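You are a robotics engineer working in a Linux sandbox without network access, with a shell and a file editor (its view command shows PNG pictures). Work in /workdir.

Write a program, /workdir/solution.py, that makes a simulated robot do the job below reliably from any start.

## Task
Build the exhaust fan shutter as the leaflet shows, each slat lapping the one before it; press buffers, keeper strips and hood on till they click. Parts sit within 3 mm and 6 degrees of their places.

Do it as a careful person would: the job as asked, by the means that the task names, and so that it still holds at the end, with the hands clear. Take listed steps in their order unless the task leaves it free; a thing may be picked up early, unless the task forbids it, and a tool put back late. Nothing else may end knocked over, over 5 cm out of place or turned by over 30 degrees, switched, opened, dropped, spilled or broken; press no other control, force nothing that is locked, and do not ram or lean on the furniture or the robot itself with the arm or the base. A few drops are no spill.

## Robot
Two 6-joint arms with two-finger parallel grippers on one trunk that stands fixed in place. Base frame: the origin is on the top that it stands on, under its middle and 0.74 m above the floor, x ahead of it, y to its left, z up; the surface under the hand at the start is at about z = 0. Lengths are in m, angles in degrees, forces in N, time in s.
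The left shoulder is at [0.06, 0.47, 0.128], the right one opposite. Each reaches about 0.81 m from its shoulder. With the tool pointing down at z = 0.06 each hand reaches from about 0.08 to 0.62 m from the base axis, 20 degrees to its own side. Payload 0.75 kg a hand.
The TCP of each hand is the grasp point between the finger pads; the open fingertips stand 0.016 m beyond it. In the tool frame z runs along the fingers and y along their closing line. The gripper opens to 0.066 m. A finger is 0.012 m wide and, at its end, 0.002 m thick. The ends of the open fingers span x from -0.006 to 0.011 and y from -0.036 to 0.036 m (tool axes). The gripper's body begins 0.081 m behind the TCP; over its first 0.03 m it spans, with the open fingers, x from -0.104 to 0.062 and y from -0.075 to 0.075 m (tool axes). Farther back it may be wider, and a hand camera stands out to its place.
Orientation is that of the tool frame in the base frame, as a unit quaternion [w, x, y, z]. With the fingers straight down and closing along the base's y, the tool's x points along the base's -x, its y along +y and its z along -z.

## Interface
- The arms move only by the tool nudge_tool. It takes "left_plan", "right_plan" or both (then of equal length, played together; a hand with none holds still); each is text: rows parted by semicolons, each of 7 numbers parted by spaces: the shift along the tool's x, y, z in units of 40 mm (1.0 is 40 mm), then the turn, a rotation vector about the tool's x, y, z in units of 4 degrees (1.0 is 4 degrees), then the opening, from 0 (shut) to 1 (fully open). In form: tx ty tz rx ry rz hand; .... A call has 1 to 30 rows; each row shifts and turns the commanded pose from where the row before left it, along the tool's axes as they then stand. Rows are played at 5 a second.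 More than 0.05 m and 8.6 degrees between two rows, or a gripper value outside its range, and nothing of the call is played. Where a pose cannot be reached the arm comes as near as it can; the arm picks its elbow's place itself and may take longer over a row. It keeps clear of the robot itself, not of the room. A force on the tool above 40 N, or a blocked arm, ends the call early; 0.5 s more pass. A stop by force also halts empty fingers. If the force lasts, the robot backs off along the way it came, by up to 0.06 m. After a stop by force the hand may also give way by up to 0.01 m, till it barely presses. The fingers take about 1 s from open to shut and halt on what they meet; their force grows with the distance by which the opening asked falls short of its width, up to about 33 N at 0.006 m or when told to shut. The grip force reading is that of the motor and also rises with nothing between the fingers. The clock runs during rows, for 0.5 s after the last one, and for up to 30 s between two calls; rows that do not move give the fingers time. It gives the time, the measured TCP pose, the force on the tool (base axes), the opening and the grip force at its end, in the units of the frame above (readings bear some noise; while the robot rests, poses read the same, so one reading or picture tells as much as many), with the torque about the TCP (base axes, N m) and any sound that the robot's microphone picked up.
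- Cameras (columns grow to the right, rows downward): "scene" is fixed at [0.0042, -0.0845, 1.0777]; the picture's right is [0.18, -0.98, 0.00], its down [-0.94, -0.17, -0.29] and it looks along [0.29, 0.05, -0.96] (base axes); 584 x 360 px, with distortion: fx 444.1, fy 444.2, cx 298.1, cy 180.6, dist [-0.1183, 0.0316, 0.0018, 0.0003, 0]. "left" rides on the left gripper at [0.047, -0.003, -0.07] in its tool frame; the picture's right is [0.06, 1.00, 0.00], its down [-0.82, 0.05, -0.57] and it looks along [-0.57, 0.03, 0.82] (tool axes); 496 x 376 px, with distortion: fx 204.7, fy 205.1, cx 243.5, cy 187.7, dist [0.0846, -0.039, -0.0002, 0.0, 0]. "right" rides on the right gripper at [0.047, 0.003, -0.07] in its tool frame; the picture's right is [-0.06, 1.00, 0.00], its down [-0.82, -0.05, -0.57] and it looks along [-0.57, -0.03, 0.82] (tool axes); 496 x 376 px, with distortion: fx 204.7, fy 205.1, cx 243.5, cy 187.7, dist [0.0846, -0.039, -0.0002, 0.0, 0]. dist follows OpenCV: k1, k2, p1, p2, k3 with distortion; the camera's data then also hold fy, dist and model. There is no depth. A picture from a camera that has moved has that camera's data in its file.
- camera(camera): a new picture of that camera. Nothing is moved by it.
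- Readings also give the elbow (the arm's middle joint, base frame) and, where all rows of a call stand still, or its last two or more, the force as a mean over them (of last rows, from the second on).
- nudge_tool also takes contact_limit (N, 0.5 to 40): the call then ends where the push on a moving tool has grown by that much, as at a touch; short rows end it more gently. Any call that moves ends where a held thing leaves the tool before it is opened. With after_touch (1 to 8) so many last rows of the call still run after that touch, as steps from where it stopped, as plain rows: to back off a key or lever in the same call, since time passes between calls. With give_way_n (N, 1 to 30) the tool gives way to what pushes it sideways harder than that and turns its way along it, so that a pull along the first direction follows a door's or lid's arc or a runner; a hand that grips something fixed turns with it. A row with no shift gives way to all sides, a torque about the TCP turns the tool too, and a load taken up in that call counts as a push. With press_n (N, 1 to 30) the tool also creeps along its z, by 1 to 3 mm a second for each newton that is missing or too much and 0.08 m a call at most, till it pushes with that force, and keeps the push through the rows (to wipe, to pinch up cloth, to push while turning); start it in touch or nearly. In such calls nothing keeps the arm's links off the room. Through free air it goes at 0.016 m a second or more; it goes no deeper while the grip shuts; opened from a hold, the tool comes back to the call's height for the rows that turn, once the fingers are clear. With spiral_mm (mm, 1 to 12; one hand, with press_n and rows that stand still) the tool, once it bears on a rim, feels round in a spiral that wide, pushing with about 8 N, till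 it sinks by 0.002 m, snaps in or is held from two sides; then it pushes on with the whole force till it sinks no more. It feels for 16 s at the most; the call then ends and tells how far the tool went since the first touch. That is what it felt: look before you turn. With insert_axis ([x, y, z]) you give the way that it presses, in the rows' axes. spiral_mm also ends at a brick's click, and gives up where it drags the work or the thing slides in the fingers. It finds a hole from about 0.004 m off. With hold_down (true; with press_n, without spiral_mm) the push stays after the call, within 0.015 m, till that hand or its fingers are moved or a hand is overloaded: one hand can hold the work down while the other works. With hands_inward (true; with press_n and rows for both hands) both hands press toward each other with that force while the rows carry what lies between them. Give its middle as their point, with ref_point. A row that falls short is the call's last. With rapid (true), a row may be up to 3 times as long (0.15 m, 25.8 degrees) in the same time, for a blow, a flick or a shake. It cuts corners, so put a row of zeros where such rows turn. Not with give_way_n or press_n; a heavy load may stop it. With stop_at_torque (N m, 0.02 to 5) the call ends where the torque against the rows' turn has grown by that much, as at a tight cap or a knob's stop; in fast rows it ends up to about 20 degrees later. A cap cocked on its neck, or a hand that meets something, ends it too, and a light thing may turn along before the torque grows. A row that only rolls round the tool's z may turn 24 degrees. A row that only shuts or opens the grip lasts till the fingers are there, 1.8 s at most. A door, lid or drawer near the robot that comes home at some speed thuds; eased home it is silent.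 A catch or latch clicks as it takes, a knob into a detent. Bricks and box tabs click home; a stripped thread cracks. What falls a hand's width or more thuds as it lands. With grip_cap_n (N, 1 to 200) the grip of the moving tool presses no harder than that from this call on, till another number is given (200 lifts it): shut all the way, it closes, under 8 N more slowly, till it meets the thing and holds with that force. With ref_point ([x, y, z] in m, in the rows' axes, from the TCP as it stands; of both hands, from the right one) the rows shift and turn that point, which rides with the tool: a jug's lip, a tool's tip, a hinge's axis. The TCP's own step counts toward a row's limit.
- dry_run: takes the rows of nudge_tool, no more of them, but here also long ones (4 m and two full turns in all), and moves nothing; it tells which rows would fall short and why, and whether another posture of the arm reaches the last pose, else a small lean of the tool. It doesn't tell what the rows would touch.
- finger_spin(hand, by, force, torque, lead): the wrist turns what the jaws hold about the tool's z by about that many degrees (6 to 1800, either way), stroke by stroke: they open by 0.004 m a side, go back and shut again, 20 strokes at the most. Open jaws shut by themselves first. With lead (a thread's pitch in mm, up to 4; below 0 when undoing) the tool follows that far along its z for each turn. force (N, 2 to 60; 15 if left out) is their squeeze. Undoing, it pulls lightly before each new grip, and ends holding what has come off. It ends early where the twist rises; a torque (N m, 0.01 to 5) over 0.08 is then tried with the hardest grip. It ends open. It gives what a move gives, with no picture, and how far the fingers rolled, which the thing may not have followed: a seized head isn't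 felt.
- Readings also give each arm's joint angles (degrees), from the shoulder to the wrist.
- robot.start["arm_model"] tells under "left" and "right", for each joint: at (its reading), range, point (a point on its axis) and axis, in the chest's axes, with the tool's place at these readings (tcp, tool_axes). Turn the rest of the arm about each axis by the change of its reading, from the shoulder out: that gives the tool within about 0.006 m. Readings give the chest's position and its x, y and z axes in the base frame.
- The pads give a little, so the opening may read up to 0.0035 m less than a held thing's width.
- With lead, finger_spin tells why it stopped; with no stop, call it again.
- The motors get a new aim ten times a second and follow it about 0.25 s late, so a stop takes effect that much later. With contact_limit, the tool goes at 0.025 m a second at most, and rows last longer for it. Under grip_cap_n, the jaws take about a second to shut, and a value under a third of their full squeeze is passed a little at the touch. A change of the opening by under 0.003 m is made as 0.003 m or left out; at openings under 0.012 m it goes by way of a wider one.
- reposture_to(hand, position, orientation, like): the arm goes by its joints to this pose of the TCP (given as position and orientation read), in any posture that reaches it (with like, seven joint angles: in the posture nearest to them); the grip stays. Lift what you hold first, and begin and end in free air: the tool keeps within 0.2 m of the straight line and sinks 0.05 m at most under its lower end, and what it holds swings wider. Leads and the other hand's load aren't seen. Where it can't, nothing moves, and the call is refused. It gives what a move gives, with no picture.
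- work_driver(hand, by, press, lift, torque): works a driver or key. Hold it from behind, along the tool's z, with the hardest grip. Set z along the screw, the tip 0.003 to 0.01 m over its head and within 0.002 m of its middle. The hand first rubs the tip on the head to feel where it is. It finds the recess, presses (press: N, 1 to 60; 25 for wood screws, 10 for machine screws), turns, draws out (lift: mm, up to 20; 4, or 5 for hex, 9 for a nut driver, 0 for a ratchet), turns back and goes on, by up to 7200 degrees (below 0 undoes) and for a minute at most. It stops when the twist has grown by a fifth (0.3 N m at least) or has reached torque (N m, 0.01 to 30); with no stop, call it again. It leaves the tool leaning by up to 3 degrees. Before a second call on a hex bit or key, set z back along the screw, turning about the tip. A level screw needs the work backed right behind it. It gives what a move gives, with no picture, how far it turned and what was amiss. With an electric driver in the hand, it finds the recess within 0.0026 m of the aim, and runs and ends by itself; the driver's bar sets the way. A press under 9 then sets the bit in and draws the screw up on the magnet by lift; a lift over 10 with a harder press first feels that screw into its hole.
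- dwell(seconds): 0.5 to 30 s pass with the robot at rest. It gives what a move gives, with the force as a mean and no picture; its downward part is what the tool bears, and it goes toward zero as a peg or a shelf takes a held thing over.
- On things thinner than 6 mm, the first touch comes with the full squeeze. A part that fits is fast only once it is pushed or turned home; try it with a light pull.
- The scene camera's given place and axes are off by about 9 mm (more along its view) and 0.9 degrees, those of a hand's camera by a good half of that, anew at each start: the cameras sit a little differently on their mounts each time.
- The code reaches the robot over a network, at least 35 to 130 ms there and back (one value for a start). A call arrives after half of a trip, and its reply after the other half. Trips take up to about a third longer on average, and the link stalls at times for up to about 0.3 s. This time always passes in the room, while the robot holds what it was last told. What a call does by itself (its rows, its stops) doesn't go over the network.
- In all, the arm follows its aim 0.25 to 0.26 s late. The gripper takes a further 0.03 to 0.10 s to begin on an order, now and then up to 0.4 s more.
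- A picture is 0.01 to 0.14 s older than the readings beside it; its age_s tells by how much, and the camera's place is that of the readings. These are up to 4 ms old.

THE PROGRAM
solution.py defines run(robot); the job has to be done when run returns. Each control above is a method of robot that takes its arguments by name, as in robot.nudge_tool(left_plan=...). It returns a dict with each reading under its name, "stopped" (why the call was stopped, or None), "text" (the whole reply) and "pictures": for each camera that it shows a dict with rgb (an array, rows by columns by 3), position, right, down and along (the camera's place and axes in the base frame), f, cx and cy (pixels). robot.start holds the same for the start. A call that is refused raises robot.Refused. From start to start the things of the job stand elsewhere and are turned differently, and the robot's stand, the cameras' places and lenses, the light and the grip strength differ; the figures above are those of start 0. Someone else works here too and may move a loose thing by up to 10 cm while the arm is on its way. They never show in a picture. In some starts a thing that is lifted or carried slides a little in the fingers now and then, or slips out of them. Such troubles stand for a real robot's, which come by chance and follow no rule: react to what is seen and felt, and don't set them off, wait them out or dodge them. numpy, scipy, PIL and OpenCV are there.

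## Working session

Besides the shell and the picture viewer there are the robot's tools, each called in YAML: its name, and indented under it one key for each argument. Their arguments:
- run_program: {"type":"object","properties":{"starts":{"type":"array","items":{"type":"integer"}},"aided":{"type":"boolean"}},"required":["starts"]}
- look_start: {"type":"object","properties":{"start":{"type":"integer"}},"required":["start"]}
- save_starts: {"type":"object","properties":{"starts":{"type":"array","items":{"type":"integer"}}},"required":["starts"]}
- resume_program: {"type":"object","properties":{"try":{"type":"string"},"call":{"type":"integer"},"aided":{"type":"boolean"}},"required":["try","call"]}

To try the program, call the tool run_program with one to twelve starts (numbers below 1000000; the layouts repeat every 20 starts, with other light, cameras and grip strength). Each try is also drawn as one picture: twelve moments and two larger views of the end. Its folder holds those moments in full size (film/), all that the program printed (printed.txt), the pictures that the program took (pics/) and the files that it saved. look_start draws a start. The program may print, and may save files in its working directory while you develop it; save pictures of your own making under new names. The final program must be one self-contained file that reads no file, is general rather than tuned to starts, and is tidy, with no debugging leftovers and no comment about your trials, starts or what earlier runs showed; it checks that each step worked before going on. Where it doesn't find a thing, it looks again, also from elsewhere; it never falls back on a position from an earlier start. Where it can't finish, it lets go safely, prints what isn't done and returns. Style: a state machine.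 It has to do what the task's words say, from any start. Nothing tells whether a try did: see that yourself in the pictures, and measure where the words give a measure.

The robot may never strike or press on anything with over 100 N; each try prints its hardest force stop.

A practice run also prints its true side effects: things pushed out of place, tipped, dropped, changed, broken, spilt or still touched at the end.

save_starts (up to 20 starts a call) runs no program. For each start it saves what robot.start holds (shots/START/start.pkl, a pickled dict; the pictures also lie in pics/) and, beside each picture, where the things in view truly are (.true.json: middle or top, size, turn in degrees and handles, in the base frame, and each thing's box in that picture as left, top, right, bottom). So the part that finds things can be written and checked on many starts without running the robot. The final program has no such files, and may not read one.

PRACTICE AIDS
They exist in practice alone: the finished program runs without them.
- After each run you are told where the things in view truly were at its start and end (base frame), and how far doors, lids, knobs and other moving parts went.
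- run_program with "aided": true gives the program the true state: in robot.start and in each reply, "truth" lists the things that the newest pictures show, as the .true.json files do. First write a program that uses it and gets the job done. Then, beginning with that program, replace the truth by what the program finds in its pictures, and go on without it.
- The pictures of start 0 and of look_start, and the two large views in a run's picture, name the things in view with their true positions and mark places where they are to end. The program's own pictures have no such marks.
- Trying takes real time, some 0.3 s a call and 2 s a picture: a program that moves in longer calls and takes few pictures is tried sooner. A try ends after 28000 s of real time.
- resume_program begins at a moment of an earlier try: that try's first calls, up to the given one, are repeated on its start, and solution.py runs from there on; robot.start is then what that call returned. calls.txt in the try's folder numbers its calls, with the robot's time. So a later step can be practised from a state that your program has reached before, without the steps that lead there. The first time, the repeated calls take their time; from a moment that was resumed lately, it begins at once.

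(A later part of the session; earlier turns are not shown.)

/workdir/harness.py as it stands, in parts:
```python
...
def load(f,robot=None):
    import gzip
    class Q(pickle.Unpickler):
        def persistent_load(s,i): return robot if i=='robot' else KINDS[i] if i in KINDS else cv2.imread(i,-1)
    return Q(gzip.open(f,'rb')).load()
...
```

```bash
cd /workdir; cat src/view.py; cat rs.py lg.py sh.py ed.py
```

```text
from src.shape import *

MAT_COLOUR = np.array([105.0, 120.0, 98.0])


def ramp(x, zero, one):
    return np.clip((x - zero) / (one - zero), 0, 1)


def colour_gain(rgb):
    """The factors that bring a camera's colours to those in which the tints below are given."""
    pixels = cv2.blur(rgb, (3, 3))[::3, ::3].reshape(-1, 3) + 1.0
    red, blue = np.log(pixels[:, 0] / pixels[:, 1]), np.log(pixels[:, 2] / pixels[:, 1])
    mat = (red < -0.05) & (red > -0.28) & (blue < -0.05) & (blue > -0.35) & (pixels[:, 1] > 60)
    return MAT_COLOUR / np.median(pixels[mat], 0) if mat.sum() > 300 else np.ones(3)


def leverage(jac):
    """Weights, 1 on average, that let a few short edges count as much as many long ones."""
    weight = np.ones(len(jac))
    for _ in range(2):
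        share = ((jac @ np.linalg.inv((jac.T * weight) @ jac / len(jac) + 0.5 * np.eye(6))) * jac).sum(1) + 1e-6
        weight = np.clip(weight * share / (weight * share).mean(), 0.2, 8)
    return weight / weight.mean()


def worth(fit):
    """How well a fit explains its picture: about 0.9 where it is the right one."""
    return 0 if fit is None else (2 * fit.match + fit.weakest + fit.colour - 0.01 * fit.strain ** 2) / 4


class View:
    """One picture of a hand's camera. Points and poses here are in the camera's own axes."""

    def __init__(self, picture, gain):
        self.rgb = picture["rgb"]
        self.focal = np.array([picture["f"], picture["fy"]])
        self.centre = np.array([picture["cx"], picture["cy"]]) - 0.5
        self.dist = np.array(picture["dist"], float)
        self.image = cv2.GaussianBlur((self.rgb * gain).astype(np.float32), (0, 0), 0.6)
        self.free = np.zeros(self.rgb.shape[:2], np.uint8)
        self.free[3:-3, 3:-3] = 1
        self.maps, self.stance = {}, None

    @property
    def camera(self):
        """The camera's pose in the base frame, as well as it is known by now."""
        return self.stance.body.camera(self.stance.q)

    def project(self, points):
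        x, y = (points[..., k] / np.maximum(points[..., 2], 1e-4) for k in (0, 1))
        r2 = np.minimum(x * x + y * y, 2.8)
        k1, k2, p1, p2, k3 = self.dist
        gain = 1 + r2 * (k1 + r2 * (k2 + r2 * k3)) + 2 * p1 * np.clip(y, -2, 2) + 2 * p2 * np.clip(x, -2, 2)
        pixels = np.stack([x * gain + p2 * r2, y * gain + p1 * r2], -1) * self.focal + self.centre
        return np.where(points[..., 2:] > 0.005, np.clip(pixels, -5000, 5000), -5000)

    def rays(self, pixels):
        K = np.array([[self.focal[0], 0, self.centre[0]], [0, self.focal[1], self.centre[1]], [0, 0, 1]])
        flat = cv2.undistortPointsIter(np.array(pixels, float).reshape(-1, 1, 2), K, self.dist, None, None, (3, 30, 1e-9))
        return np.c_[flat[:, 0], np.ones(len(flat))]

    def hide(self, outline):
        points = np.linspace(outline, np.roll(outline, -1, 0), 4, endpoint=False, axis=1).reshape(-1, 3)
        cv2.fillPoly(self.free, [np.round(self.project(points)).astype(np.int32)], 0)

    def hide_round(self, points):
        if points[:, 2].min() > 0.01:
            cv2.fillConvexPoly(self.free, cv2.convexHull(np.round(self.project(points)).astype(np.int32)), 0)

    @staticmethod
    def read(image, pixels, method=cv2.INTER_LINEAR):
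        if pixels.size == 0:
            return np.zeros(pixels.shape[:-1] + image.shape[2:])
        grid = pixels.astype(np.float32).reshape(len(pixels), -1, 2)
        return cv2.remap(image, grid, None, method).reshape(pixels.shape[:-1] + image.shape[2:])

    def shows(self, pixels):
        return self.read(self.free, pixels, cv2.INTER_NEAREST) > 0

    def tint(self, name, blur=0.0):
        """How well each pixel fits a tint, from 0 to 1."""
        if (name, blur) not in self.maps:
            r, g, b = np.moveaxis(self.image, 2, 0)
            red, blue = np.log((r + 8) / (g + 8)), np.log((b + 8) / (g + 8))
            if blur:
                found = cv2.GaussianBlur(self.tint(name), (0, 0), blur)
            elif name == "pale":
                found = ramp(red, -0.07, -0.02) * ramp(red, 0.19, 0.13) * ramp(g, 50, 75) * ramp(blue, -0.42, -0.32)
            elif name == "dark":
                found = ramp(red, 0.2, 0.13) * ramp(g, 170, 130) * ramp(blue, -0.22, -0.15)
                found = ramp(red, -0.10, -0.05) * np.maximum(found, ramp(g, 45, 32) * ramp(red, 0.7, 0.55))
            elif name == "black":
                found = ramp(g, 75, 50)
            elif name == "green":
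                found = ramp(red, -0.24, -0.36)
            elif name == "mat":
                found = ramp(red, -0.03, -0.07) * ramp(red, -0.32, -0.26) * ramp(g, 30, 45)
            elif name == "red":
                found = ramp(red, 0.5, 0.8) * ramp(red + blue, 0.1, 0.35)
            else:
                found = ramp(red, 0.12, 0.18) * ramp(red, 0.62, 0.52) * ramp(blue, -0.25, -0.33)
            self.maps[name, blur] = found.astype(np.float32)
        return self.maps[name, blur]

    def edges(self, shape, T, blockers, spacing):
        """The edge points of a shape at T that no blocker hides, in its own axes. A blocker with no place rides on the shape."""
        points, across, rim = shape.edges(inv(T)[:3, 3], spacing / self.focal[0])
        seen = self.shows(self.project(apply(T, points)))
        for other, place in blockers:
            place = T if place is None else place
            eye = inv(place)[:3, 3]
            seen &= other.cast(eye, apply(inv(place) @ T, points) - eye, -0.7 * MM)[0] > 1
        return points[seen], across[seen] / self.focal[0], rim[seen]

    def search(self, shape, T, spread, blockers, rng):
        """A few shifts of T, drawn within the covariance `spread`, at which the rims part the tint from the rest."""
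        points, across, rim = self.edges(shape, T, blockers, shape.spacing)
        if rim.sum() < 8:
            return []
        root = np.linalg.cholesky(spread + 1e-12 * np.eye(6))
        jac = self.jacobian(T, points[rim], across[rim])[0] @ root
        picks = np.searchsorted(np.cumsum(leverage(jac)), (np.arange(90) + 0.5) / 90 * len(jac))
        points, across, jac = points[rim][picks] @ T[:3, :3].T, across[rim][picks] @ T[:3, :3].T, jac[picks]
        draws = rng.normal(size=(1500, 6)) * rng.uniform(0.3, 1.5, (1500, 1))
        for blur in (4.0, 3.0, 2.0, 1.2, 1.2):
            shifts = draws @ root.T
            turned = Rotation.from_rotvec(shifts[:, 3:]).as_matrix().transpose(0, 2, 1)
            inner, outer = (self.project((points + s * (blur + 0.5) * across) @ turned + (T[:3, 3] + shifts[:, None, :3]))
                            for s in (-1, 1))
            image = self.tint(shape.tint, blur * 0.7)
            contrast = (self.read(image, inner) - self.read(image, outer)) * (self.shows(inner) & self.shows(outer))
            best = np.argsort(0.006 * (draws ** 2).sum(1) - contrast.mean(1))
            kept = []
            for draw in draws[best[:150]]:
                if all(np.abs(jac @ (draw - other)).mean() > 0.7 * blur for other in kept) and len(kept) < 10:
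                    kept.append(draw)
            local = np.linalg.cholesky(np.linalg.inv(jac.T @ jac / len(jac) / (0.6 * blur) ** 2 + 6 * np.eye(6)))
            draws = np.vstack([kept] + [k + rng.normal(size=(n, 6)) @ local.T * rng.uniform(0.3, 1, (n, 1))
                                        for k, n in zip(kept, (200, 120, 80) + (40,) * 7)])
        return [root @ draw for draw in kept[:3]]

    def jacobian(self, T, points, across):
        """How each edge moves across itself (px) as T is nudged; also its pixels and its normals there."""
        at = apply(T, points)
        pixels = self.project(at)
        along = unit(self.project(at + 1e-4 * unit(np.cross(at, across @ T[:3, :3].T))) - pixels)
        normals = along[:, ::-1] * (1, -1)
        normals *= np.sign(((self.project(at + across @ T[:3, :3].T) - pixels) * normals).sum(1))[:, None]
        slope = np.stack([((self.project(at + 1e-5 * axis) - pixels) * normals).sum(1) / 1e-5 for axis in (X, Y, Z)], 1)
        return np.c_[slope, np.cross(at - T[:3, 3], slope)], pixels, normals

    def steps(self, pixels, normals, rim, tint, reach):
        """Where along each normal the colour makes a step, and how likely each step is the edge sought."""
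        offsets = np.arange(-reach - 1, reach + 1.01, 0.5)
        line = pixels[:, None] + normals[:, None] * offsets[:, None]
        colours = sum(self.read(self.image, line + k * normals[:, None, ::-1] * (1, -1), cv2.INTER_CUBIC) for k in (-1, 0, 1)) / 3
        slope = np.linalg.norm(colours[:, 2:] - colours[:, :-2], axis=2)
        before, here, after = slope[:, :-2], slope[:, 1:-1], slope[:, 2:]
        peak = (here > before) & (here >= after) & self.shows(line[:, 2:-2])
        where = offsets[2:-2] + peak * 0.25 * (before - after) / np.minimum(before - 2 * here + after, -1e-6)
        weight = peak * ramp(here / (colours[:, 2:-2].mean(2) + 40), 0.025, 0.11)
        inside = self.read(self.tint(tint), line[:, 2:-2] - 1.8 * normals[:, None])
        return where, weight * np.where(rim[:, None], 0.15 + 0.85 * inside, 1)

    def refine(self, shape, T0, spread, blockers, shift):
        """Pulls the shape's edges, from T0 nudged by `shift`, onto the picture's."""
        T, prior = nudged(T0, shift), np.linalg.inv(spread + 1e-12 * np.eye(6))
        scale = np.repeat([3 * MM, np.radians(3)], 3)
        for widths in ((2.5, 2.0, 1.5, 1.2), (1.2, 1.0, 0.8, 0.8)):
            points, across, rim = self.edges(shape, T, blockers, shape.spacing)
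            if len(points) < 8:
                return None
            jac, pixels, normals = self.jacobian(T, points, across)
            where, weight = self.steps(pixels, normals, rim, shape.tint, 2 * widths[0] + 1)
            worth = leverage(jac * scale) * np.where(rim, 1, 0.6)
            step, pull = np.zeros(6), prior @ gap(T0, T)
            for width in widths:
                like = weight * np.exp(-0.5 * ((where - (jac @ step)[:, None]) / width) ** 2)
                total = like.sum(1)
                found, trust = (like * where).sum(1) / (total + 1e-9), total / (total + 0.15)
                weighted = jac.T * trust * worth / max(1, len(jac) / 50) / (0.6 * width) ** 2
                step = np.linalg.solve(weighted @ jac + prior, weighted @ found + pull)
            alone = step + np.linalg.solve(weighted @ jac + 0.02 * prior, weighted @ (found - jac @ step))
            T, measured = nudged(T, step), nudged(T, alone)
        miss, worth = gap(T, T0), worth / worth.sum()
        close = np.minimum(1.15 * trust, 1) * np.exp(-0.5 * ((found - jac @ step) / 1.2) ** 2)
        inside = self.read(self.tint(shape.tint), pixels + normals * (jac @ step - 1.5)[:, None])
        slack = 0.3 * np.diag(scale ** -2)
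        weakest = eigh((jac.T * worth * close) @ jac + slack, (jac.T * worth) @ jac + slack, eigvals_only=True)[0]
        return SimpleNamespace(T=T, measured=measured, information=weighted @ jac, count=len(jac), match=worth @ close,
                               weakest=weakest, colour=(worth * rim) @ inside / (worth @ rim + 1e-9),
                               strain=np.sqrt(miss @ prior @ miss))

    def fit(self, shape, T, spread, blockers=(), enough=0.0):
        """The pose near T, within the covariance `spread`, at which the shape best explains the picture; or None.

        While the best fit is not worth `enough`, it starts again from a little way to each side."""
        shifts = [np.zeros(6)]
        if np.sqrt(np.trace(spread[:3, :3]) + 0.08 ** 2 * np.trace(spread[3:, 3:])) / T[2, 3] * self.focal[0] > 2:
            shifts += self.search(shape, T, spread, blockers, np.random.default_rng(0))
        best = max((self.refine(shape, T, spread, blockers, shift) for shift in shifts), key=worth)
        for reach in (2 * MM, 4 * MM):
            if best and worth(best) < enough:
                shifts = [gap(best.T, T) + side * reach * spread[k] / spread[k, k] for k in (0, 1) for side in (-1, 1)]
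                best = max([best] + [self.refine(shape, T, spread, blockers, shift) for shift in shifts], key=worth)
        return best
import sys,glob
import os; ONLY=os.environ.get('ONLY'); stop=sys.argv[1]; L=[]
for a in sys.argv[2:]:
    run,n=a.split(':'); f=sorted(glob.glob(f'/workdir/runs/{run}/ck/{n}*.pkl'))[0]; L.append(f.split('runs/')[1])
open('/workdir/solution.py','w').write(f'''import sys; sys.path.insert(0,'/workdir')
import harness as H
def run(robot):
    H.go(robot, resume={L or None!r}, only={ONLY}, stop=lambda job,state: {stop})
'''); print(L)
import sys,re,glob
# lg.py RUN START FROM TO [exclude regex]
f=glob.glob(f'/workdir/runs/{sys.argv[1]}_start{sys.argv[2]}/detail.txt')[0]; a,b=int(sys.argv[3]),int(sys.argv[4]); ex=re.compile(sys.argv[5] if len(sys.argv)>5 else 'vantage|lower')
for l in open(f):
    m=re.match(r'(\d+) ',l)
    if (not m or a<=int(m[1])<=b) and not ex.search(l): print(re.sub(r' +',' ',l.rstrip())[:190])
import sys,glob,cv2,numpy as np
from dev import sheet
run=sys.argv[1]; cols=int(sys.argv[2]); sc=float(sys.argv[3])
ims=[]
for p in sys.argv[4:]:
    for f in sorted(glob.glob(f'/workdir/runs/{run}*/{p}*.jpg')+glob.glob(f'/workdir/runs/{run}*/{p}*.png')+glob.glob(f'/workdir/runs/{run}*/dbg/{p}*.jpg')):
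        im=cv2.imread(f)[:,:,::-1]; im=cv2.resize(im,None,fx=sc,fy=sc,interpolation=cv2.INTER_AREA if sc<1 else cv2.INTER_CUBIC).copy()
        cv2.putText(im,f.split('/')[-1][:-4],(3,14),0,0.5,(255,255,0),1,cv2.LINE_AA); ims.append(im)
sheet(ims,cols); print(len(ims))
def sub(f,a,b,n=1):
    f='/workdir/src/'+f+'.py' if '.' not in f else f
    s=open(f).read(); assert s.count(a)>=1,(f,a); assert n==0 or s.count(a)==n,(f,a,s.count(a)); open(f,'w').write(s.replace(a,b))
def span(f,a,b,new):
    f='/workdir/src/'+f+'.py'; s=open(f).read(); i=s.index(a); j=s.index(b,i+1); open(f,'w').write(s[:i]+new+s[j:])
```

```bash
cd /workdir; python lg.py 025 0 335 385 'vantage'; ls runs/025_start0; grep -n "pop" runs/*/detail.txt | head
```

```text
335 lower 2.05 [-0.66 -0.68 2.01 -0.95 0.58 0.1 ] F [0.3 0. 0.5]
336 lower 0.593 [-0.55 -0.55 0.56 -0.8 0.48 0.34] F [-0.9 -3.1 6.3]
337 grip 10.6 12.2
339 held W0.84 m0.96 w0.95 c0.51 s1.0 n41 [-0.8 0.3 1. -0.3 -1.4 -0.5]
339 STATE route buffer 2 t=614.2 real=1170
339 route 0.826 12.2
339 STATE insert buffer 2 t=614.2 real=1170
341 held W0.72 m0.87 w0.77 c0.45 s2.9 n43 [-1. -0.8 0.5 0.2 7.7 2.6]
341 sight frame W0.81 m0.85 w0.74 c0.83 s1.2 n344 [-0.5 -0.9 -0.3 -0. 0. -0.1]
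341 off [[2.0, 1.6, 27.9]]
349 held W0.70 m0.88 w0.80 c0.51 s5.2 n43 [ 0.8 0.9 -0.6 1.5 -4.7 -0.2]
349 slid W0.85 m0.95 w0.94 c0.57 s1.7 n42 [ 1.2 1.1 -0.6 2.1 -6.9 0.5]
349 sight frame W0.75 m0.82 w0.68 c0.70 s1.1 n346 [-0.4 -0.8 0.1 0. 0.1 0. ]
349 off [[-1.0, -1.1, 8.5]]
356 held W0.88 m0.97 w0.96 c0.62 s1.0 n43 [-0. -0.2 0.1 -0.8 -0.5 -0.2]
356 sight frame W0.75 m0.81 w0.68 c0.73 s0.6 n339 [-0.3 -0.3 -0.1 -0. 0.1 0. ]
356 off [[-0.3, 0.2, 9.1]]
357 lower 7.02 [-1.93 0.73 6.83 0.99 -2.33 -0.4 ] F [-0.6 -2.7 0. ]
358 lower 4.87 [-0.48 0.39 4.72 1.19 -1.53 -0.74] F [-1.7 -3.9 0.1]
359 lower 4.69 [-0.33 0.41 4.54 1.13 -1.54 -0.83] F [0.6 1.5 1.4]
360 lower 4.49 [-0.24 0.41 4.34 1.12 -1.54 -0.83] F [1.6 1.9 2.5]
361 held W0.92 m0.98 w0.97 c0.75 s0.5 n44 [-0.2 -0.5 0.3 -0.8 -0.1 -0.5]
361 sight frame W0.73 m0.79 w0.64 c0.71 s0.3 n335 [-0.5 -0.3 0. -0.1 0. -0.1]
361 off [[-0.5, -0.6, 4.7]]
361 STATE release buffer 2 t=641.3 real=1237
362 press 12 [1.9 4.6 4. ] [311.86 140.96 43.68]
363 press 20 [ 2.4 5.6 13.3] [311.79 139.6 38.84]
364 press 28 [ 1.2 3.9 16.7] [311.72 139.07 38.1 ]
365 press 36 [ 2. 6.6 20.8] [311.83 139. 38.05]
366 press 44 [ 4.1 9.7 27.8] [311.89 138.9 37.99]
367 ! None heard: snap
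367 press 49.3 [ 3.1 8.5 35.1] [312.09 138.89 37.9 ]
368 ! None heard: pop
371 STATE check buffer 2 t=659.2 real=1287
373 sight frame W0.85 m0.86 w0.73 c0.95 s0.6 n407 [-1. -1.7 0. -0.1 0. -0. ]
373 seated W0.88 m0.93 w0.93 c0.72 s1.2 n34 [ 0.7 0.4 -1.2 -0.7 0.3 0.1]
373 check [[-0.0, 0.0, 0.0]] 0 True
373 STATE next_part buffer 3 t=661.5 real=1292
calls.txt
ck
dbg
detail.txt
film
film.png
moves.pkl
pics
printed.txt
solution.py
runs/025_start0/detail.txt:338:368     ! None heard: pop
```

```bash
cd /workdir; python lg.py 025 10 0 140 'vantage|lower|examine|leads'| head -150
```

```text
0 STATE begin frame 0 t=0.0 real=0
1 STATE survey frame 0 t=3.5 real=4
22 STATE find frame 0 t=32.0 real=50
26 sight frame W0.91 m0.90 w0.84 c0.98 s0.9 n759 [-0.1 0.1 -0.4 -0.3 0.4 0.1]
26 STATE calibrate frame 0 t=43.2 real=70
28 sight frame W0.90 m0.90 w0.83 c0.99 s0.6 n598 [ 0.4 -0.1 0.9 -0.1 -0.2 -0. ]
30 sight frame W0.91 m0.91 w0.85 c0.97 s0.6 n822 [ 0.6 0.2 0.1 -0.3 -0. -0.1]
32 sight frame W0.92 m0.92 w0.86 c0.99 s0.6 n767 [ 0.1 -0.3 0.1 -0.3 0. 0. ]
34 sight frame W0.92 m0.92 w0.86 c0.99 s0.3 n740 [ 0. 0.1 -0. -0. 0.1 -0. ]
37 sight frame W0.89 m0.88 w0.81 c1.00 s1.8 n740 [14.6 8.7 -2.3 -1.1 -4.1 -1.6]
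39 sight frame W0.91 m0.92 w0.82 c1.00 s0.7 n736 [ 0.8 -0.2 -0.1 -0.4 0.1 0.1]
41 sight frame W0.91 m0.90 w0.83 c1.00 s0.6 n753 [-0.9 -0.5 -0.5 -0.2 0.3 0. ]
44 sight frame W0.93 m0.94 w0.87 c1.00 s0.6 n578 [ 0.7 -0.3 0.1 0. -0.2 -0.1]
44 STATE pick frame 0 t=94.9 real=151
44 pick left 2.03 1 0 0 0 0.013 sunk 0
49 sight frame W0.10 m0.09 w0.04 c0.20 s1.2 n538 [-1.5 1.5 0.1 0. 0.1 -0.1]
49 PRINT frame, pick: it is not where it was
49 STATE recover frame 0 t=116.9 real=185
51 STATE find frame 0 t=120.6 real=190
69 PRINT frame, find: not found
69 STATE recover frame 0 t=164.5 real=266
71 STATE survey frame 0 t=167.8 real=269
92 STATE find frame 0 t=199.7 real=324
97 sight frame W0.92 m0.92 w0.89 c0.98 s0.4 n650 [-0.3 -0.5 0. -0. 0. -0.1]
97 STATE calibrate frame 0 t=214.7 real=351
99 sight frame W0.91 m0.91 w0.84 c0.99 s0.6 n592 [ 0.2 -0.6 -0. -0.1 -0. 0. ]
101 sight frame W0.92 m0.92 w0.85 c0.98 s0.4 n764 [ 0.1 -0.2 -0.1 -0.1 0. -0.1]
103 sight frame W0.92 m0.92 w0.86 c0.99 s0.5 n759 [ 0. 0.1 0.1 -0.1 0. -0.1]
105 sight frame W0.91 m0.91 w0.85 c0.98 s0.6 n745 [ 0.1 -0. -0. 0. -0. -0.1]
108 sight frame W0.91 m0.91 w0.84 c1.00 s1.1 n693 [ 0.8 0.2 -0.8 -0.2 -0.2 0.1]
110 sight frame W0.92 m0.92 w0.84 c0.99 s0.5 n736 [ 0. -0.1 -0.5 -0. 0. 0. ]
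113 sight frame W0.90 m0.89 w0.81 c1.00 s0.6 n747 [ 0.5 -0.2 -0.1 -0. -0.1 -0.1]
115 sight frame W0.95 m0.95 w0.91 c1.00 s0.3 n665 [-0.1 0. -0.1 0. 0. 0. ]
115 STATE pick frame 0 t=267.1 real=433
115 pick left 6 1 0 0 0 0.013 sunk 0
119 sight frame W0.83 m0.88 w0.67 c0.90 s0.7 n507 [-0.4 -0.1 -0.4 0.1 0.1 0. ]
133 grip 19.8 20
135 held W0.82 m0.84 w0.63 c0.97 s0.7 n296 [ 1.3 -0.2 -0.3 0.4 -1.6 0.1]
135 STATE route frame 0 t=306.0 real=499
135 route 4.9 12.1
135 STATE set_down frame 0 t=306.0 real=499
```

```bash
cd /workdir; python - <<'E'
import pickle,numpy as np
M=pickle.load(open('runs/025_start0/moves.pkl','rb'))
for n,k,o in M:
    if 360<=n<=372:
        s='right' if 'right_plan' in k else 'left'
        rows=np.array([[float(x) for x in r.split()] for r in k[s+'_plan'].split(';')])
        print(n,s,len(rows),(rows[:,:3].sum(0)*40).round(2),(rows[:,3:6].sum(0)*4).round(2),rows[-1,6].round(3),o[s+'_position'],o[s+'_wrist_force'],o[s+'_gripper_width'],o[s+'_grasp_force'],o['t'])
        if n in(367,368): print(o['text'])
E
cat runs/025_start0/printed.txt | tail -30; grep -n "heard" runs/*/detail.txt | sed 's/.*heard/heard/' | sort | uniq -c
```

```text
360 right 2 [ 1.4  -0.34  1.23] [ 0.09  0.28 -0.1 ] 0.0 [0.3154, 0.1286, 0.0395] [1.6, 1.9, 2.5] 0.0106 32.8 641.3
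362 right 6 [ 7.42 -0.51  4.78] [0.4  1.06 0.24] 0.0 [0.3158, 0.1285, 0.0388] [1.9, 4.6, 4.0] 0.0106 32.7 644.5
363 right 6 [10.61 -2.41 10.91] [ 0.51  1.64 -0.18] 0.0 [0.3157, 0.1271, 0.034] [2.4, 5.6, 13.3] 0.0106 33.0 646.3
364 right 6 [13.37 -2.95 13.78] [ 0.61  2.15 -0.15] 0.0 [0.3156, 0.1266, 0.0333] [1.2, 3.9, 16.7] 0.0106 33.0 648.2
365 right 6 [10.85 -2.21 10.58] [0.46 1.84 0.3 ] 0.0 [0.3157, 0.1265, 0.0332] [2.0, 6.6, 20.8] 0.0106 33.4 650.0
366 right 6 [10.06 -2.14 10.31] [0.62 1.68 0.04] 0.0 [0.3158, 0.1264, 0.0331] [4.1, 9.7, 27.8] 0.0106 33.4 651.7
367 right 6 [ 6.61 -1.42  6.82] [0.5  1.1  0.21] 0.0 [0.316, 0.1264, 0.033] [3.1, 8.5, 35.1] 0.0109 32.8 653.5
t: 653.5
left_position: [0.2314, 0.3433, 0.168]
left_orientation: [-0.017, -0.002, 1.0, -0.007]
left_wrist_force: [-0.4, 0.1, -0.1]
left_torque: [-0.02, -0.03, -0.01]
left_gripper_width: 0.0657
left_grasp_force: 0.0
left_joint angles: [34.8, -25.9, 0.0, 126.7, 1.8, 80.4, 34.6]
left_elbow: [-0.0029, 0.5141, 0.4239]
right_position: [0.316, 0.1264, 0.033]
right_orientation: [0.203, -0.413, 0.879, 0.126]
right_wrist_force: [3.1, 8.5, 35.1]
right_torque: [0.25, 0.13, 0.12]
right_gripper_width: 0.0109
right_grasp_force: 32.8
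right_joint angles: [68.4, 49.1, 0.0, 54.3, -7.0, 49.6, 21.2]
right_elbow: [0.1579, -0.223, 0.279]
right joints allow a turn about the tool's z of: [150.0, -190.0]
chest position: [-0.0001, -0.0, 0.128]
chest axes: [[1.0, 0.0, 0.0004], [0.0, 1.0, 0.0002], [-0.0004, -0.0002, 1.0]]
heard: snap
368 right 3 [-59.83  11.25 -65.71] [ -2.93 -10.45   0.72] 0.0 [0.3154, 0.1272, 0.0351] [-1.6, -5.0, 0.5] 0.0106 33.1 654.7
t: 654.7
left_position: [0.2314, 0.3433, 0.168]
left_orientation: [-0.017, -0.002, 1.0, -0.007]
left_wrist_force: [-0.7, -0.7, -0.1]
left_torque: [-0.01, 0.0, 0.03]
left_gripper_width: 0.0657
left_grasp_force: 0.1
left_joint angles: [34.8, -25.9, 0.0, 126.7, 1.8, 80.4, 34.6]
left_elbow: [-0.0029, 0.5141, 0.4239]
right_position: [0.3154, 0.1272, 0.0351]
right_orientation: [0.204, -0.412, 0.879, 0.128]
right_wrist_force: [-1.6, -5.0, 0.5]
right_torque: [0.01, -0.05, -0.01]
right_gripper_width: 0.0106
right_grasp_force: 33.1
right_joint angles: [68.4, 49.1, 0.0, 53.9, -6.7, 49.8, 21.2]
right_elbow: [0.1579, -0.223, 0.279]
right joints allow a turn about the tool's z of: [150.0, -190.0]
chest position: [-0.0001, -0.0, 0.128]
chest axes: [[1.0, 0.0, 0.0], [0.0, 1.0, 0.0], [0.0, 0.0, 1.0]]
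heard: pop
369 right 2 [-1.29  1.1  -1.66] [-0.15 -0.12  0.12] 0.0 [0.3157, 0.1279, 0.0371] [0.7, -1.3, 1.0] 0.0106 33.3 655.7
370 right 3 [0. 0. 0.] [0. 0. 0.] 0.23 [0.3157, 0.1283, 0.0373] [-1.0, -1.5, 0.3] 0.0149 0.1 657.5
371 right 6 [ -1.66   2.11 -38.01] [-0.06 -0.32  0.01] 0.23 [0.3068, 0.1163, 0.0624] [1.8, 4.1, -1.3] 0.0149 0.0 659.2
372 right 8 [  1.72  -1.37 -58.37] [-1.79 12.51 -0.99] 1.0 [0.2877, 0.0872, 0.1293] [-1.3, -2.1, -1.1] 0.066 0.0 661.5
228 buffer, insert: the frame is not where it was
232 buffer, insert: the frame is not where it was
end: seated 3 calls 374 t 666.4 real 1299 cpu 79 MB 252
      1 heard: pop
     11 heard: snap
      1 heard: snap | stopped in row 5 (right hand): the force on the tool passed its limit at 41 N (the readings are from after the stop); the commanded pose is now the measured one
      1 heard: snap | stops so far: 1, the hardest at 40 N
      1 heard: snap | stops so far: 2, the hardest at 40 N
      2 heard: snap']
```

```bash
cd /workdir; python - <<'E'
import pickle,numpy as np,glob
for f in sorted(glob.glob('runs/02*_start*/moves.pkl')):
    M=pickle.load(open(f,'rb'))
    for i,(n,k,o) in enumerate(M):
        if 'snap' in o['text']:
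            s='right' if 'right_plan' in k else 'left'
            print(f)
            p0=np.array(o[s+'_position'])
            for n,k,o in M[max(0,i-1):i+5]:
                if s+'_plan' not in k: continue
                rows=np.array([[float(x) for x in r.split()] for r in k[s+'_plan'].split(';')])
                print('  ',n,s,len(rows),(rows[:,:3].sum(0)*40).round(1),rows[-1,6].round(2),((np.array(o[s+'_position'])-p0)*1e3).round(1),o[s+'_wrist_force'],o[s+'_gripper_width'],'snap'*('snap' in o['text']),'pop'*('pop' in o['text']))
E
```

```text
runs/022_start0/moves.pkl
   263 right 4 [6.6 1.  9.8] 0.0 [-0.2 -0.1  1.1] [1.9, 2.9, 13.0] 0.0106  
   264 right 4 [6.3 1.  8.9] 0.0 [0. 0. 0.] [-0.5, -0.8, 16.4] 0.0106 snap 
   265 right 2 [-20.2  -3.5 -29.6] 0.0 [-0.3  0.   0.2] [2.6, 4.7, 0.3] 0.0106  
   266 right 3 [0. 0. 0.] 0.23 [-0.3 -0.1  0.1] [2.1, 4.3, 0.7] 0.0155  
   267 right 6 [ -3.4   2.3 -38.1] 0.23 [ 4.5 -9.  29.2] [2.2, 5.5, -0.2] 0.0155  
   268 right 7 [ 11.5  -4.4 -74.8] 1.0 [ 33.9 -40.1  89. ] [-0.2, -1.0, -1.9] 0.0653  
runs/022_start0/moves.pkl
   320 right 4 [-9.  -0.9  8.6] 0.0 [-0.3  0.3  1. ] [0.8, 1.4, 15.1] 0.0106  
   321 right 4 [-8.6 -0.5  8.7] 0.0 [0. 0. 0.] [2.8, 8.5, 19.9] 0.0106 snap 
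   322 right 3 [ 36.    2.4 -38.7] 0.0 [-1.  -0.9  1. ] [0.2, -0.8, -2.3] 0.0106  
   323 right 3 [0. 0. 0.] 0.23 [-0.7 -0.5  1.4] [-0.2, -1.4, -0.7] 0.0149  
   324 right 6 [  4.7  -3.4 -39.2] 0.23 [  0.1 -13.8  31.9] [2.9, 5.8, -0.6] 0.0149  
   325 right 12 [ 47.2 -49.  -25.6] 1.0 [-56.4  -4.1  82.8] [-1.5, -4.7, -1.8] 0.066  
runs/023_start0/moves.pkl
   570 right 4 [2.5 0.2 6.7] 0.0 [ 0.3 -0.1  0.2] [1.4, 4.2, 28.1] 0.0168  
   571 right 2 [-11.   -1.2 -35.9] 0.0 [0. 0. 0.] [1.5, 3.8, 0.4] 0.0168 snap 
   572 right 3 [0. 0. 0.] 0.32 [-1.   0.2 -0.4] [0.2, 1.6, 0.6] 0.0218  
   573 right 6 [ -2.8   5.7 -37.6] 0.32 [-3.4 -1.  28.8] [0.6, 0.1, -2.0] 0.0218  
   574 right 8 [ 11.7  -7.1 -81.6] 1.0 [  6.2  -8.7 124.2] [-2.4, -5.4, -1.6] 0.066  
   576 right 19 [ 10.7 -17.4 104.6] 0.0 [  6.4 -33.9  24.8] [0.5, 0.2, 1.7] 0.0  
runs/024_start14/moves.pkl
   195 right 6 [-2.4  2.5  8. ] 0.0 [ 0.  -0.2  0.4] [2.0, 2.6, 16.8] 0.0168  
   196 right 6 [-2.3  2.5  7.3] 0.0 [0. 0. 0.] [2.3, 4.0, 20.4] 0.0168 snap 
   197 right 2 [  7.   -7.5 -24.9] 0.0 [ 0.   0.1 -0.1] [1.1, 2.9, -1.6] 0.0168  
   198 right 2 [-0.  -0.1  0.1] 0.0 [-0.1  0.1 -0.1] [0.7, 2.2, -1.9] 0.0168  
   199 right 3 [0. 0. 0.] 0.32 [-0.5 -0.6 -0.1] [0.3, 0.3, -0.7] 0.0209  
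   200 right 6 [  4.1  -0.4 -39. ] 0.32 [-0.7 -2.  28.3] [-0.6, 0.8, -2.1] 0.0209  
runs/024_start14/moves.pkl
   317 left 6 [ 2.3 -1.1  5.7] 0.0 [ 0.2 -0.4  0.8] [-1.1, 2.9, 27.1] 0.0168  
   318 left 6 [ 2.3 -0.9  5.6] 0.0 [0. 0. 0.] [-0.8, 4.5, 30.6] 0.0168 snap 
   319 left 2 [-10.7   5.2 -30.8] 0.0 [ 0.   0.1 -0.1] [-1.5, 4.0, -2.6] 0.0168  
   320 left 2 [ 0.1 -0.   0.1] 0.0 [ 0.   0.  -0.1] [-1.0, 3.8, -2.0] 0.0168  
   321 left 3 [0. 0. 0.] 0.32 [ 0.3 -1.2  0.9] [-0.2, 1.5, 0.0] 0.0218  
   322 left 2 [-3.3  1.5 -9.3] 0.32 [ 0.7 -1.4  1.6] [0.0, -1.3, -1.5] 0.0218  
runs/025_start0/moves.pkl
   148 left 6 [-0.5 -1.5 10.1] 0.0 [0.2 0.  0.7] [0.3, 0.5, 14.5] 0.0168  
   149 left 6 [-0.5 -1.8 10. ] 0.0 [0. 0. 0.] [-1.7, 2.7, 20.1] 0.0168 snap 
   150 left 2 [  1.3   4.5 -31.5] 0.0 [-0.1  0.  -0.1] [2.2, -3.7, 3.8] 0.0168  
   151 left 2 [-0.1 -0.   0.1] 0.0 [-0.1  0.  -0.1] [1.1, -0.9, 1.6] 0.0168  
   152 left 3 [0. 0. 0.] 0.32 [-0.1 -0.2 -0.1] [2.6, -4.2, 2.5] 0.0211  
   153 left 6 [ -0.1   0.5 -43.1] 0.32 [-1.6  0.7 27.6] [0.9, -2.1, -1.6] 0.0208  
runs/025_start0/moves.pkl
   203 right 2 [-0.3  0.6 -0.4] 0.0 [-1.1  0.5  0. ] [2.0, 5.8, 0.1] 0.0106  
   204 right 3 [0. 0. 0.] 0.23 [0. 0. 0.] [2.2, 5.7, 1.4] 0.0155 snap 
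   205 right 6 [  0.1   1.4 -37.5] 0.23 [ -0.2 -11.8  26.4] [2.3, 3.9, -0.5] 0.0155  
   206 right 7 [  9.9  -0.5 -74. ] 1.0 [ 10.6 -48.1  95. ] [2.0, 4.9, 0.1] 0.066  
   208 right 30 [  68.7 -251.2  -31.1] 1.0 [  30.2 -392.4   63.3] [1.6, 1.7, -0.5] 0.066  
   209 right 10 [-85.5 -14.2  29.8] 1.0 [  38.3 -481.5   34.5] [0.6, 1.2, 1.6] 0.066  
runs/025_start0/moves.pkl
   366 right 6 [10.1 -2.1 10.3] 0.0 [-0.2  0.   0.1] [4.1, 9.7, 27.8] 0.0106  
   367 right 6 [ 6.6 -1.4  6.8] 0.0 [0. 0. 0.] [3.1, 8.5, 35.1] 0.0109 snap 
   368 right 3 [-59.8  11.3 -65.7] 0.0 [-0.6  0.8  2.1] [-1.6, -5.0, 0.5] 0.0106  pop
   369 right 2 [-1.3  1.1 -1.7] 0.0 [-0.3  1.5  4.1] [0.7, -1.3, 1.0] 0.0106  
   370 right 3 [0. 0. 0.] 0.23 [-0.3  1.9  4.3] [-1.0, -1.5, 0.3] 0.0149  
   371 right 6 [ -1.7   2.1 -38. ] 0.23 [ -9.2 -10.1  29.4] [1.8, 4.1, -1.3] 0.0149  
runs/025_start14/moves.pkl
   203 right 6 [ 2.1 -2.5  7. ] 0.0 [0.5 0.5 1. ] [0.3, 0.9, 15.2] 0.0168  
   204 right 6 [ 2.1 -2.4  6.9] 0.0 [0. 0. 0.] [0.6, 4.6, 19.9] 0.0168 snap 
   205 right 2 [ -6.4   7.1 -23.3] 0.0 [ 0.   0.1 -0.1] [2.0, 3.8, 1.4] 0.0168  
   206 right 2 [0.  0.1 0.1] 0.0 [ 0.   0.1 -0.1] [-0.6, 2.7, 1.1] 0.0168  
   207 right 3 [0. 0. 0.] 0.32 [ 0.1  0.5 -0.4] [0.4, 1.4, 0.1] 0.0209  
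   208 right 6 [ -4.8   2.1 -39.6] 0.32 [ 0.7 -0.8 30.5] [-0.7, 0.4, -1.6] 0.0209  
runs/025_start18/moves.pkl
   189 left 6 [-2.  -0.1  9.3] 0.0 [0.  0.2 1. ] [1.2, -4.1, 18.1] 0.0  
   190 left 6 [-1.7 -0.   9.3] 0.0 [0. 0. 0.] [-0.4, -2.2, 20.5] 0.0 snap 
   191 left 2 [  7.    0.6 -40.4] 0.0 [-0.2  1.3  0.5] [-1.0, 1.4, -0.2] 0.0  
   192 left 6 [  0.2   1.7 -28.4] 0.0 [-0.3  3.  18.6] [-0.5, 0.0, -1.8] 0.0  
   193 left 7 [ 10.3  -0.2 -78.4] 1.0 [  3.5  -2.3 116.7] [-3.3, 4.9, -1.9] 0.066  
   195 left 16 [-200.9  297.8  -12.5] 1.0 [-43.1 371.3  80. ] [2.0, -1.8, 0.4] 0.066  
runs/025_start18/moves.pkl
   237 right 6 [-9.  -1.9 13. ] 0.0 [ 0.2 -0.2  1.5] [-1.5, -2.6, 1.7] 0.0109  
   238 right 6 [-8.5 -1.3 11.7] 0.0 [0. 0. 0.] [-1.5, -0.6, 12.2] 0.0109 snap 
   239 right 2 [ 17.6   2.1 -23.4] 0.0 [-0.1  0.   0.2] [1.5, 1.8, 3.9] 0.0109  
   240 right 2 [ 0.1 -0.2 -0.1] 0.0 [-0.1  0.   0.2] [0.8, 0.5, 2.6] 0.0109  
   241 right 3 [0. 0. 0.] 0.23 [-0.5  0.5  1.4] [-1.6, -1.7, -1.3] 0.0158  
   242 right 6 [  9.1   1.  -43.8] 0.23 [ 5.  -6.5 32.6] [1.0, 1.0, -1.5] 0.0158  
runs/025_start3/moves.pkl
   165 left 6 [-0.6 -2.2  9.6] 0.0 [ 0.2 -0.6  0.5] [-1.5, 4.5, 17.7] 0.0169  
   166 left 6 [-0.5 -2.  10.2] 0.0 [0. 0. 0.] [-0.1, 1.2, 28.9] 0.0169 snap 
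   167 left 2 [  1.9   7.1 -42.7] 0.0 [-0.2 -0.1  0.2] [-1.3, 5.1, -0.9] 0.0169  
   168 left 2 [-0.2  0.  -0.2] 0.0 [-0.1 -0.2  0.3] [-2.0, 4.8, 0.2] 0.0169  
   169 left 3 [0. 0. 0.] 0.33 [ 0.3 -1.4  2.1] [-1.2, 1.2, -0.6] 0.0218  
   170 left 6 [  0.1   1.3 -24. ] 0.33 [ 1.4 -4.  34.2] [-2.2, 5.1, -1.5] 0.0218  
runs/025_start3/moves.pkl
   254 right 6 [-6.8 -1.9  9.4] 0.0 [ 0.4  0.  -0.6] [0.7, -0.2, 33.4] 0.0  
   255 right 6 [-3.3 -1.   4.5] 0.0 [0. 0. 0.] [0.0, -1.2, 0.5] 0.0 snap 
   256 right 2 [0. 0. 0.] 0.0 [0.1 0.1 0. ] [0.2, -1.2, -0.9] 0.0  
   257 right 6 [ -1.4  -0.1 -50.7] 0.0 [  6.  -17.3  35.1] [2.4, 5.5, -0.2] 0.0  
   258 right 9 [ 35.3  -6.2 -19.6] 1.0 [-3.2  5.3 78.5] [-2.0, -6.8, -1.6] 0.0658  
   260 right 12 [-261.1   52.9   25.5] 1.0 [  46.2 -261.3   28.9] [-0.1, 0.6, 0.8] 0.0658  
runs/025_start3/moves.pkl
   299 left 6 [-5.1 -2.6  4.6] 0.0 [0.2 0.  0.9] [3.7, -4.9, 15.5] 0.0107  
   300 left 6 [-5.  -2.6  4.5] 0.0 [0. 0. 0.] [4.1, -4.1, 21.1] 0.0107 snap 
   301 left 2 [ 21.1  11.2 -20.5] 0.0 [-0.1  0.   0.1] [1.1, -0.1, 1.7] 0.0107  
   302 left 2 [-0.1  0.  -0.1] 0.0 [-0.1  0.   0.1] [0.4, -0.3, -1.4] 0.0107  
   303 left 3 [0. 0. 0.] 0.23 [-0.5 -0.2  0.1] [-0.7, 0.4, -0.5] 0.0156  
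   304 left 6 [  2.7   3.5 -35.6] 0.23 [-9.2  2.9 30.1] [-0.5, 0.1, -2.2] 0.0156  
```

```bash
cd /workdir; ls runs/025_start0/dbg | grep -E "^03(39|41|49|56|61)" ; python - <<'E'
import cv2,glob,numpy as np
ims=[]
for p in ['0339*held','0341*held','0349*held','0349*slid','0356*held','0361*held']:
    f=glob.glob('runs/025_start0/dbg/'+p+'.jpg')[0]; im=cv2.imread(f); ims.append(cv2.resize(im[260:480,380:600],None,fx=2,fy=2))
cv2.imwrite('v/m.png',np.vstack([np.hstack(ims[:3]),np.hstack(ims[3:])]))
E
```

```text
0339_94_held.jpg
0339_94_held.pkl
0341_95_held.jpg
0341_95_held.pkl
0341_96_sight.jpg
0341_96_sight.pkl
0349_97_held.jpg
0349_97_held.pkl
0349_98_slid.jpg
0349_98_slid.pkl
0349_99_sight.jpg
0349_99_sight.pkl
0356_100_held.jpg
0356_100_held.pkl
0356_101_sight.jpg
0356_101_sight.pkl
0361_102_held.jpg
0361_102_held.pkl
0361_103_sight.jpg
0361_103_sight.pkl
```

View /workdir/v/m.png

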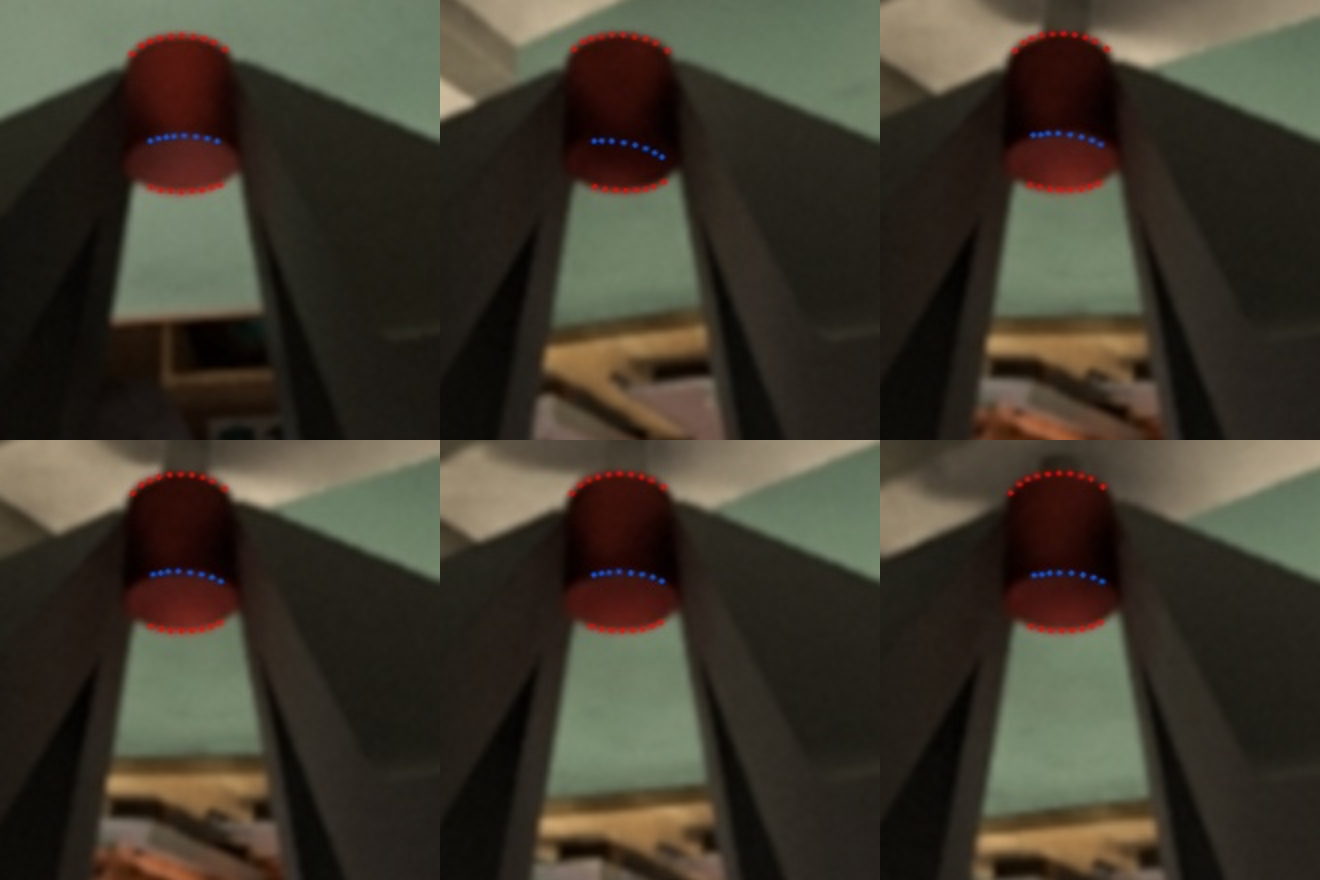

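```bash
cd /workdir; python lg.py 025 10 49 70 'lower'; python lg.py 025 10 135 400 'vantage|lower|sight frame|leads' | head -120
```

```text
49 sight frame W0.10 m0.09 w0.04 c0.20 s1.2 n538 [-1.5 1.5 0.1 0. 0.1 -0.1]
49 PRINT frame, pick: it is not where it was
49 STATE recover frame 0 t=116.9 real=185
51 STATE find frame 0 t=120.6 real=190
51 leads [(0.33, [0.62, -0.022]), (0.32, [0.548, 0.257]), (0.3, [0.335, 0.554]), (0.28, [0.221, 0.554]), (0.27, [0.38, -0.325])]
51 vantage left 6.14 (0, 0, 27, 0, np.float64(0.22))
53 examine frame 0.374 0 [32. 38. 33. 34.] W0.38 m0.36 w0.21 c0.69 s3.1 n550
53 vantage left 6.82 (-90, 15, 27, 0, np.float64(0.25))
55 examine frame 0.302 0 [30. 39. 29. 33.] W0.39 m0.36 w0.30 c0.65 s3.5 n606
56 vantage right 8.58 (90, 15, 27, 20, np.float64(0.28))
58 examine frame 0.334 0 [56. 50. 57. 52.] W0.57 m0.45 w0.42 c0.98 s1.4 n554
58 vantage right 7.01 (0, 15, 27, 20, np.float64(0.28))
60 examine frame 0.348 0 [58. 48. 57. 56.] W0.57 m0.45 w0.40 c0.99 s1.5 n553
60 vantage right 10.8 (-45, 15, 27, 20, np.float64(0.28))
62 examine frame 0.349 0 [59. 53. 61. 55.] W0.61 m0.54 w0.48 c0.99 s3.3 n573
63 vantage left 7.25 (90, 15, 27, 0, np.float64(0.28))
65 examine frame 0.312 90 [45. 46. 44. 45.] W0.46 m0.36 w0.31 c0.98 s4.3 n392
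65 vantage left 7.83 (0, 15, 27, -20, np.float64(0.28))
67 examine frame 0.303 90 [46. 56. 51. 57.] W0.57 m0.45 w0.41 c1.00 s1.4 n585
67 vantage left 6.14 (0, 0, 27, 0, np.float64(0.22))
69 PRINT frame, find: not found
69 STATE recover frame 0 t=164.5 real=266
135 held W0.82 m0.84 w0.63 c0.97 s0.7 n296 [ 1.3 -0.2 -0.3 0.4 -1.6 0.1]
135 STATE route frame 0 t=306.0 real=499
135 route 4.9 12.1
135 STATE set_down frame 0 t=306.0 real=499
147 STATE find frame 0 t=334.5 real=551
149 examine frame 0.542 90 [43. 88. 45. 65.] W0.88 m0.88 w0.80 c0.96 s1.7 n651
151 examine frame 0.618 90 [50. 91. 47. 67.] W0.91 m0.91 w0.85 c0.99 s0.9 n744
151 STATE calibrate frame 0 t=348.4 real=577
160 STATE find hood 0 t=372.4 real=616
162 examine hood 0.835 90 [60. 51. 49. 53. 90. 46. 42. 47.] W0.90 m0.91 w0.80 c1.00 s1.8 n262
164 examine hood 0.823 90 [62. 54. 72. 64. 85. 64. 63. 62.] W0.85 m0.92 w0.59 c1.00 s1.9 n210
164 sight hood W0.86 m0.92 w0.59 c1.00 s0.4 n210 [-0.1 0.3 -0.1 0.1 -0. -0. ]
164 check [[-262.2, 188.9, -10.7], [-176.6, 278.8, -10.8]] 126 False
164 STATE pick hood 0 t=383.1 real=635
164 pick right 11.5 1 0.046 -10 12 0.013 sunk 0
166 sight hood W0.88 m0.92 w0.75 c0.94 s0.5 n222 [ 0.2 0.1 0.1 -0.2 -0.2 0. ]
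174 PRINT hood, pick: something is in the fingers' way
174 STATE recover hood 0 t=396.3 real=654
176 STATE find hood 0 t=399.2 real=658
178 examine hood 0.84 90 [60. 45. 47. 48. 90. 41. 31. 43.] W0.90 m0.92 w0.80 c1.00 s1.8 n288
180 examine hood 0.826 90 [70. 60. 73. 67. 92. 67. 65. 65.] W0.92 m0.95 w0.81 c1.00 s1.8 n200
180 sight hood W0.90 m0.91 w0.79 c1.00 s0.3 n288 [ 0. -0.3 0.3 0.1 0.1 -0. ]
180 check [[-261.8, 189.2, -10.7], [-176.2, 279.1, -10.8]] 126 False
180 STATE pick hood 0 t=408.1 real=674
180 pick right 11.6 -1 0.046 -10 -12 0.013 sunk 0
182 sight hood W0.86 m0.88 w0.76 c0.92 s0.7 n227 [ 0.5 -0. 0.3 0.3 -0.1 -0. ]
191 PRINT hood, pick: something is in the fingers' way
191 STATE recover hood 0 t=426.7 real=702
```

```bash
cd /workdir; python sh.py 025_start10 3 0.45 0049_ 005 006
```

```text
8
```

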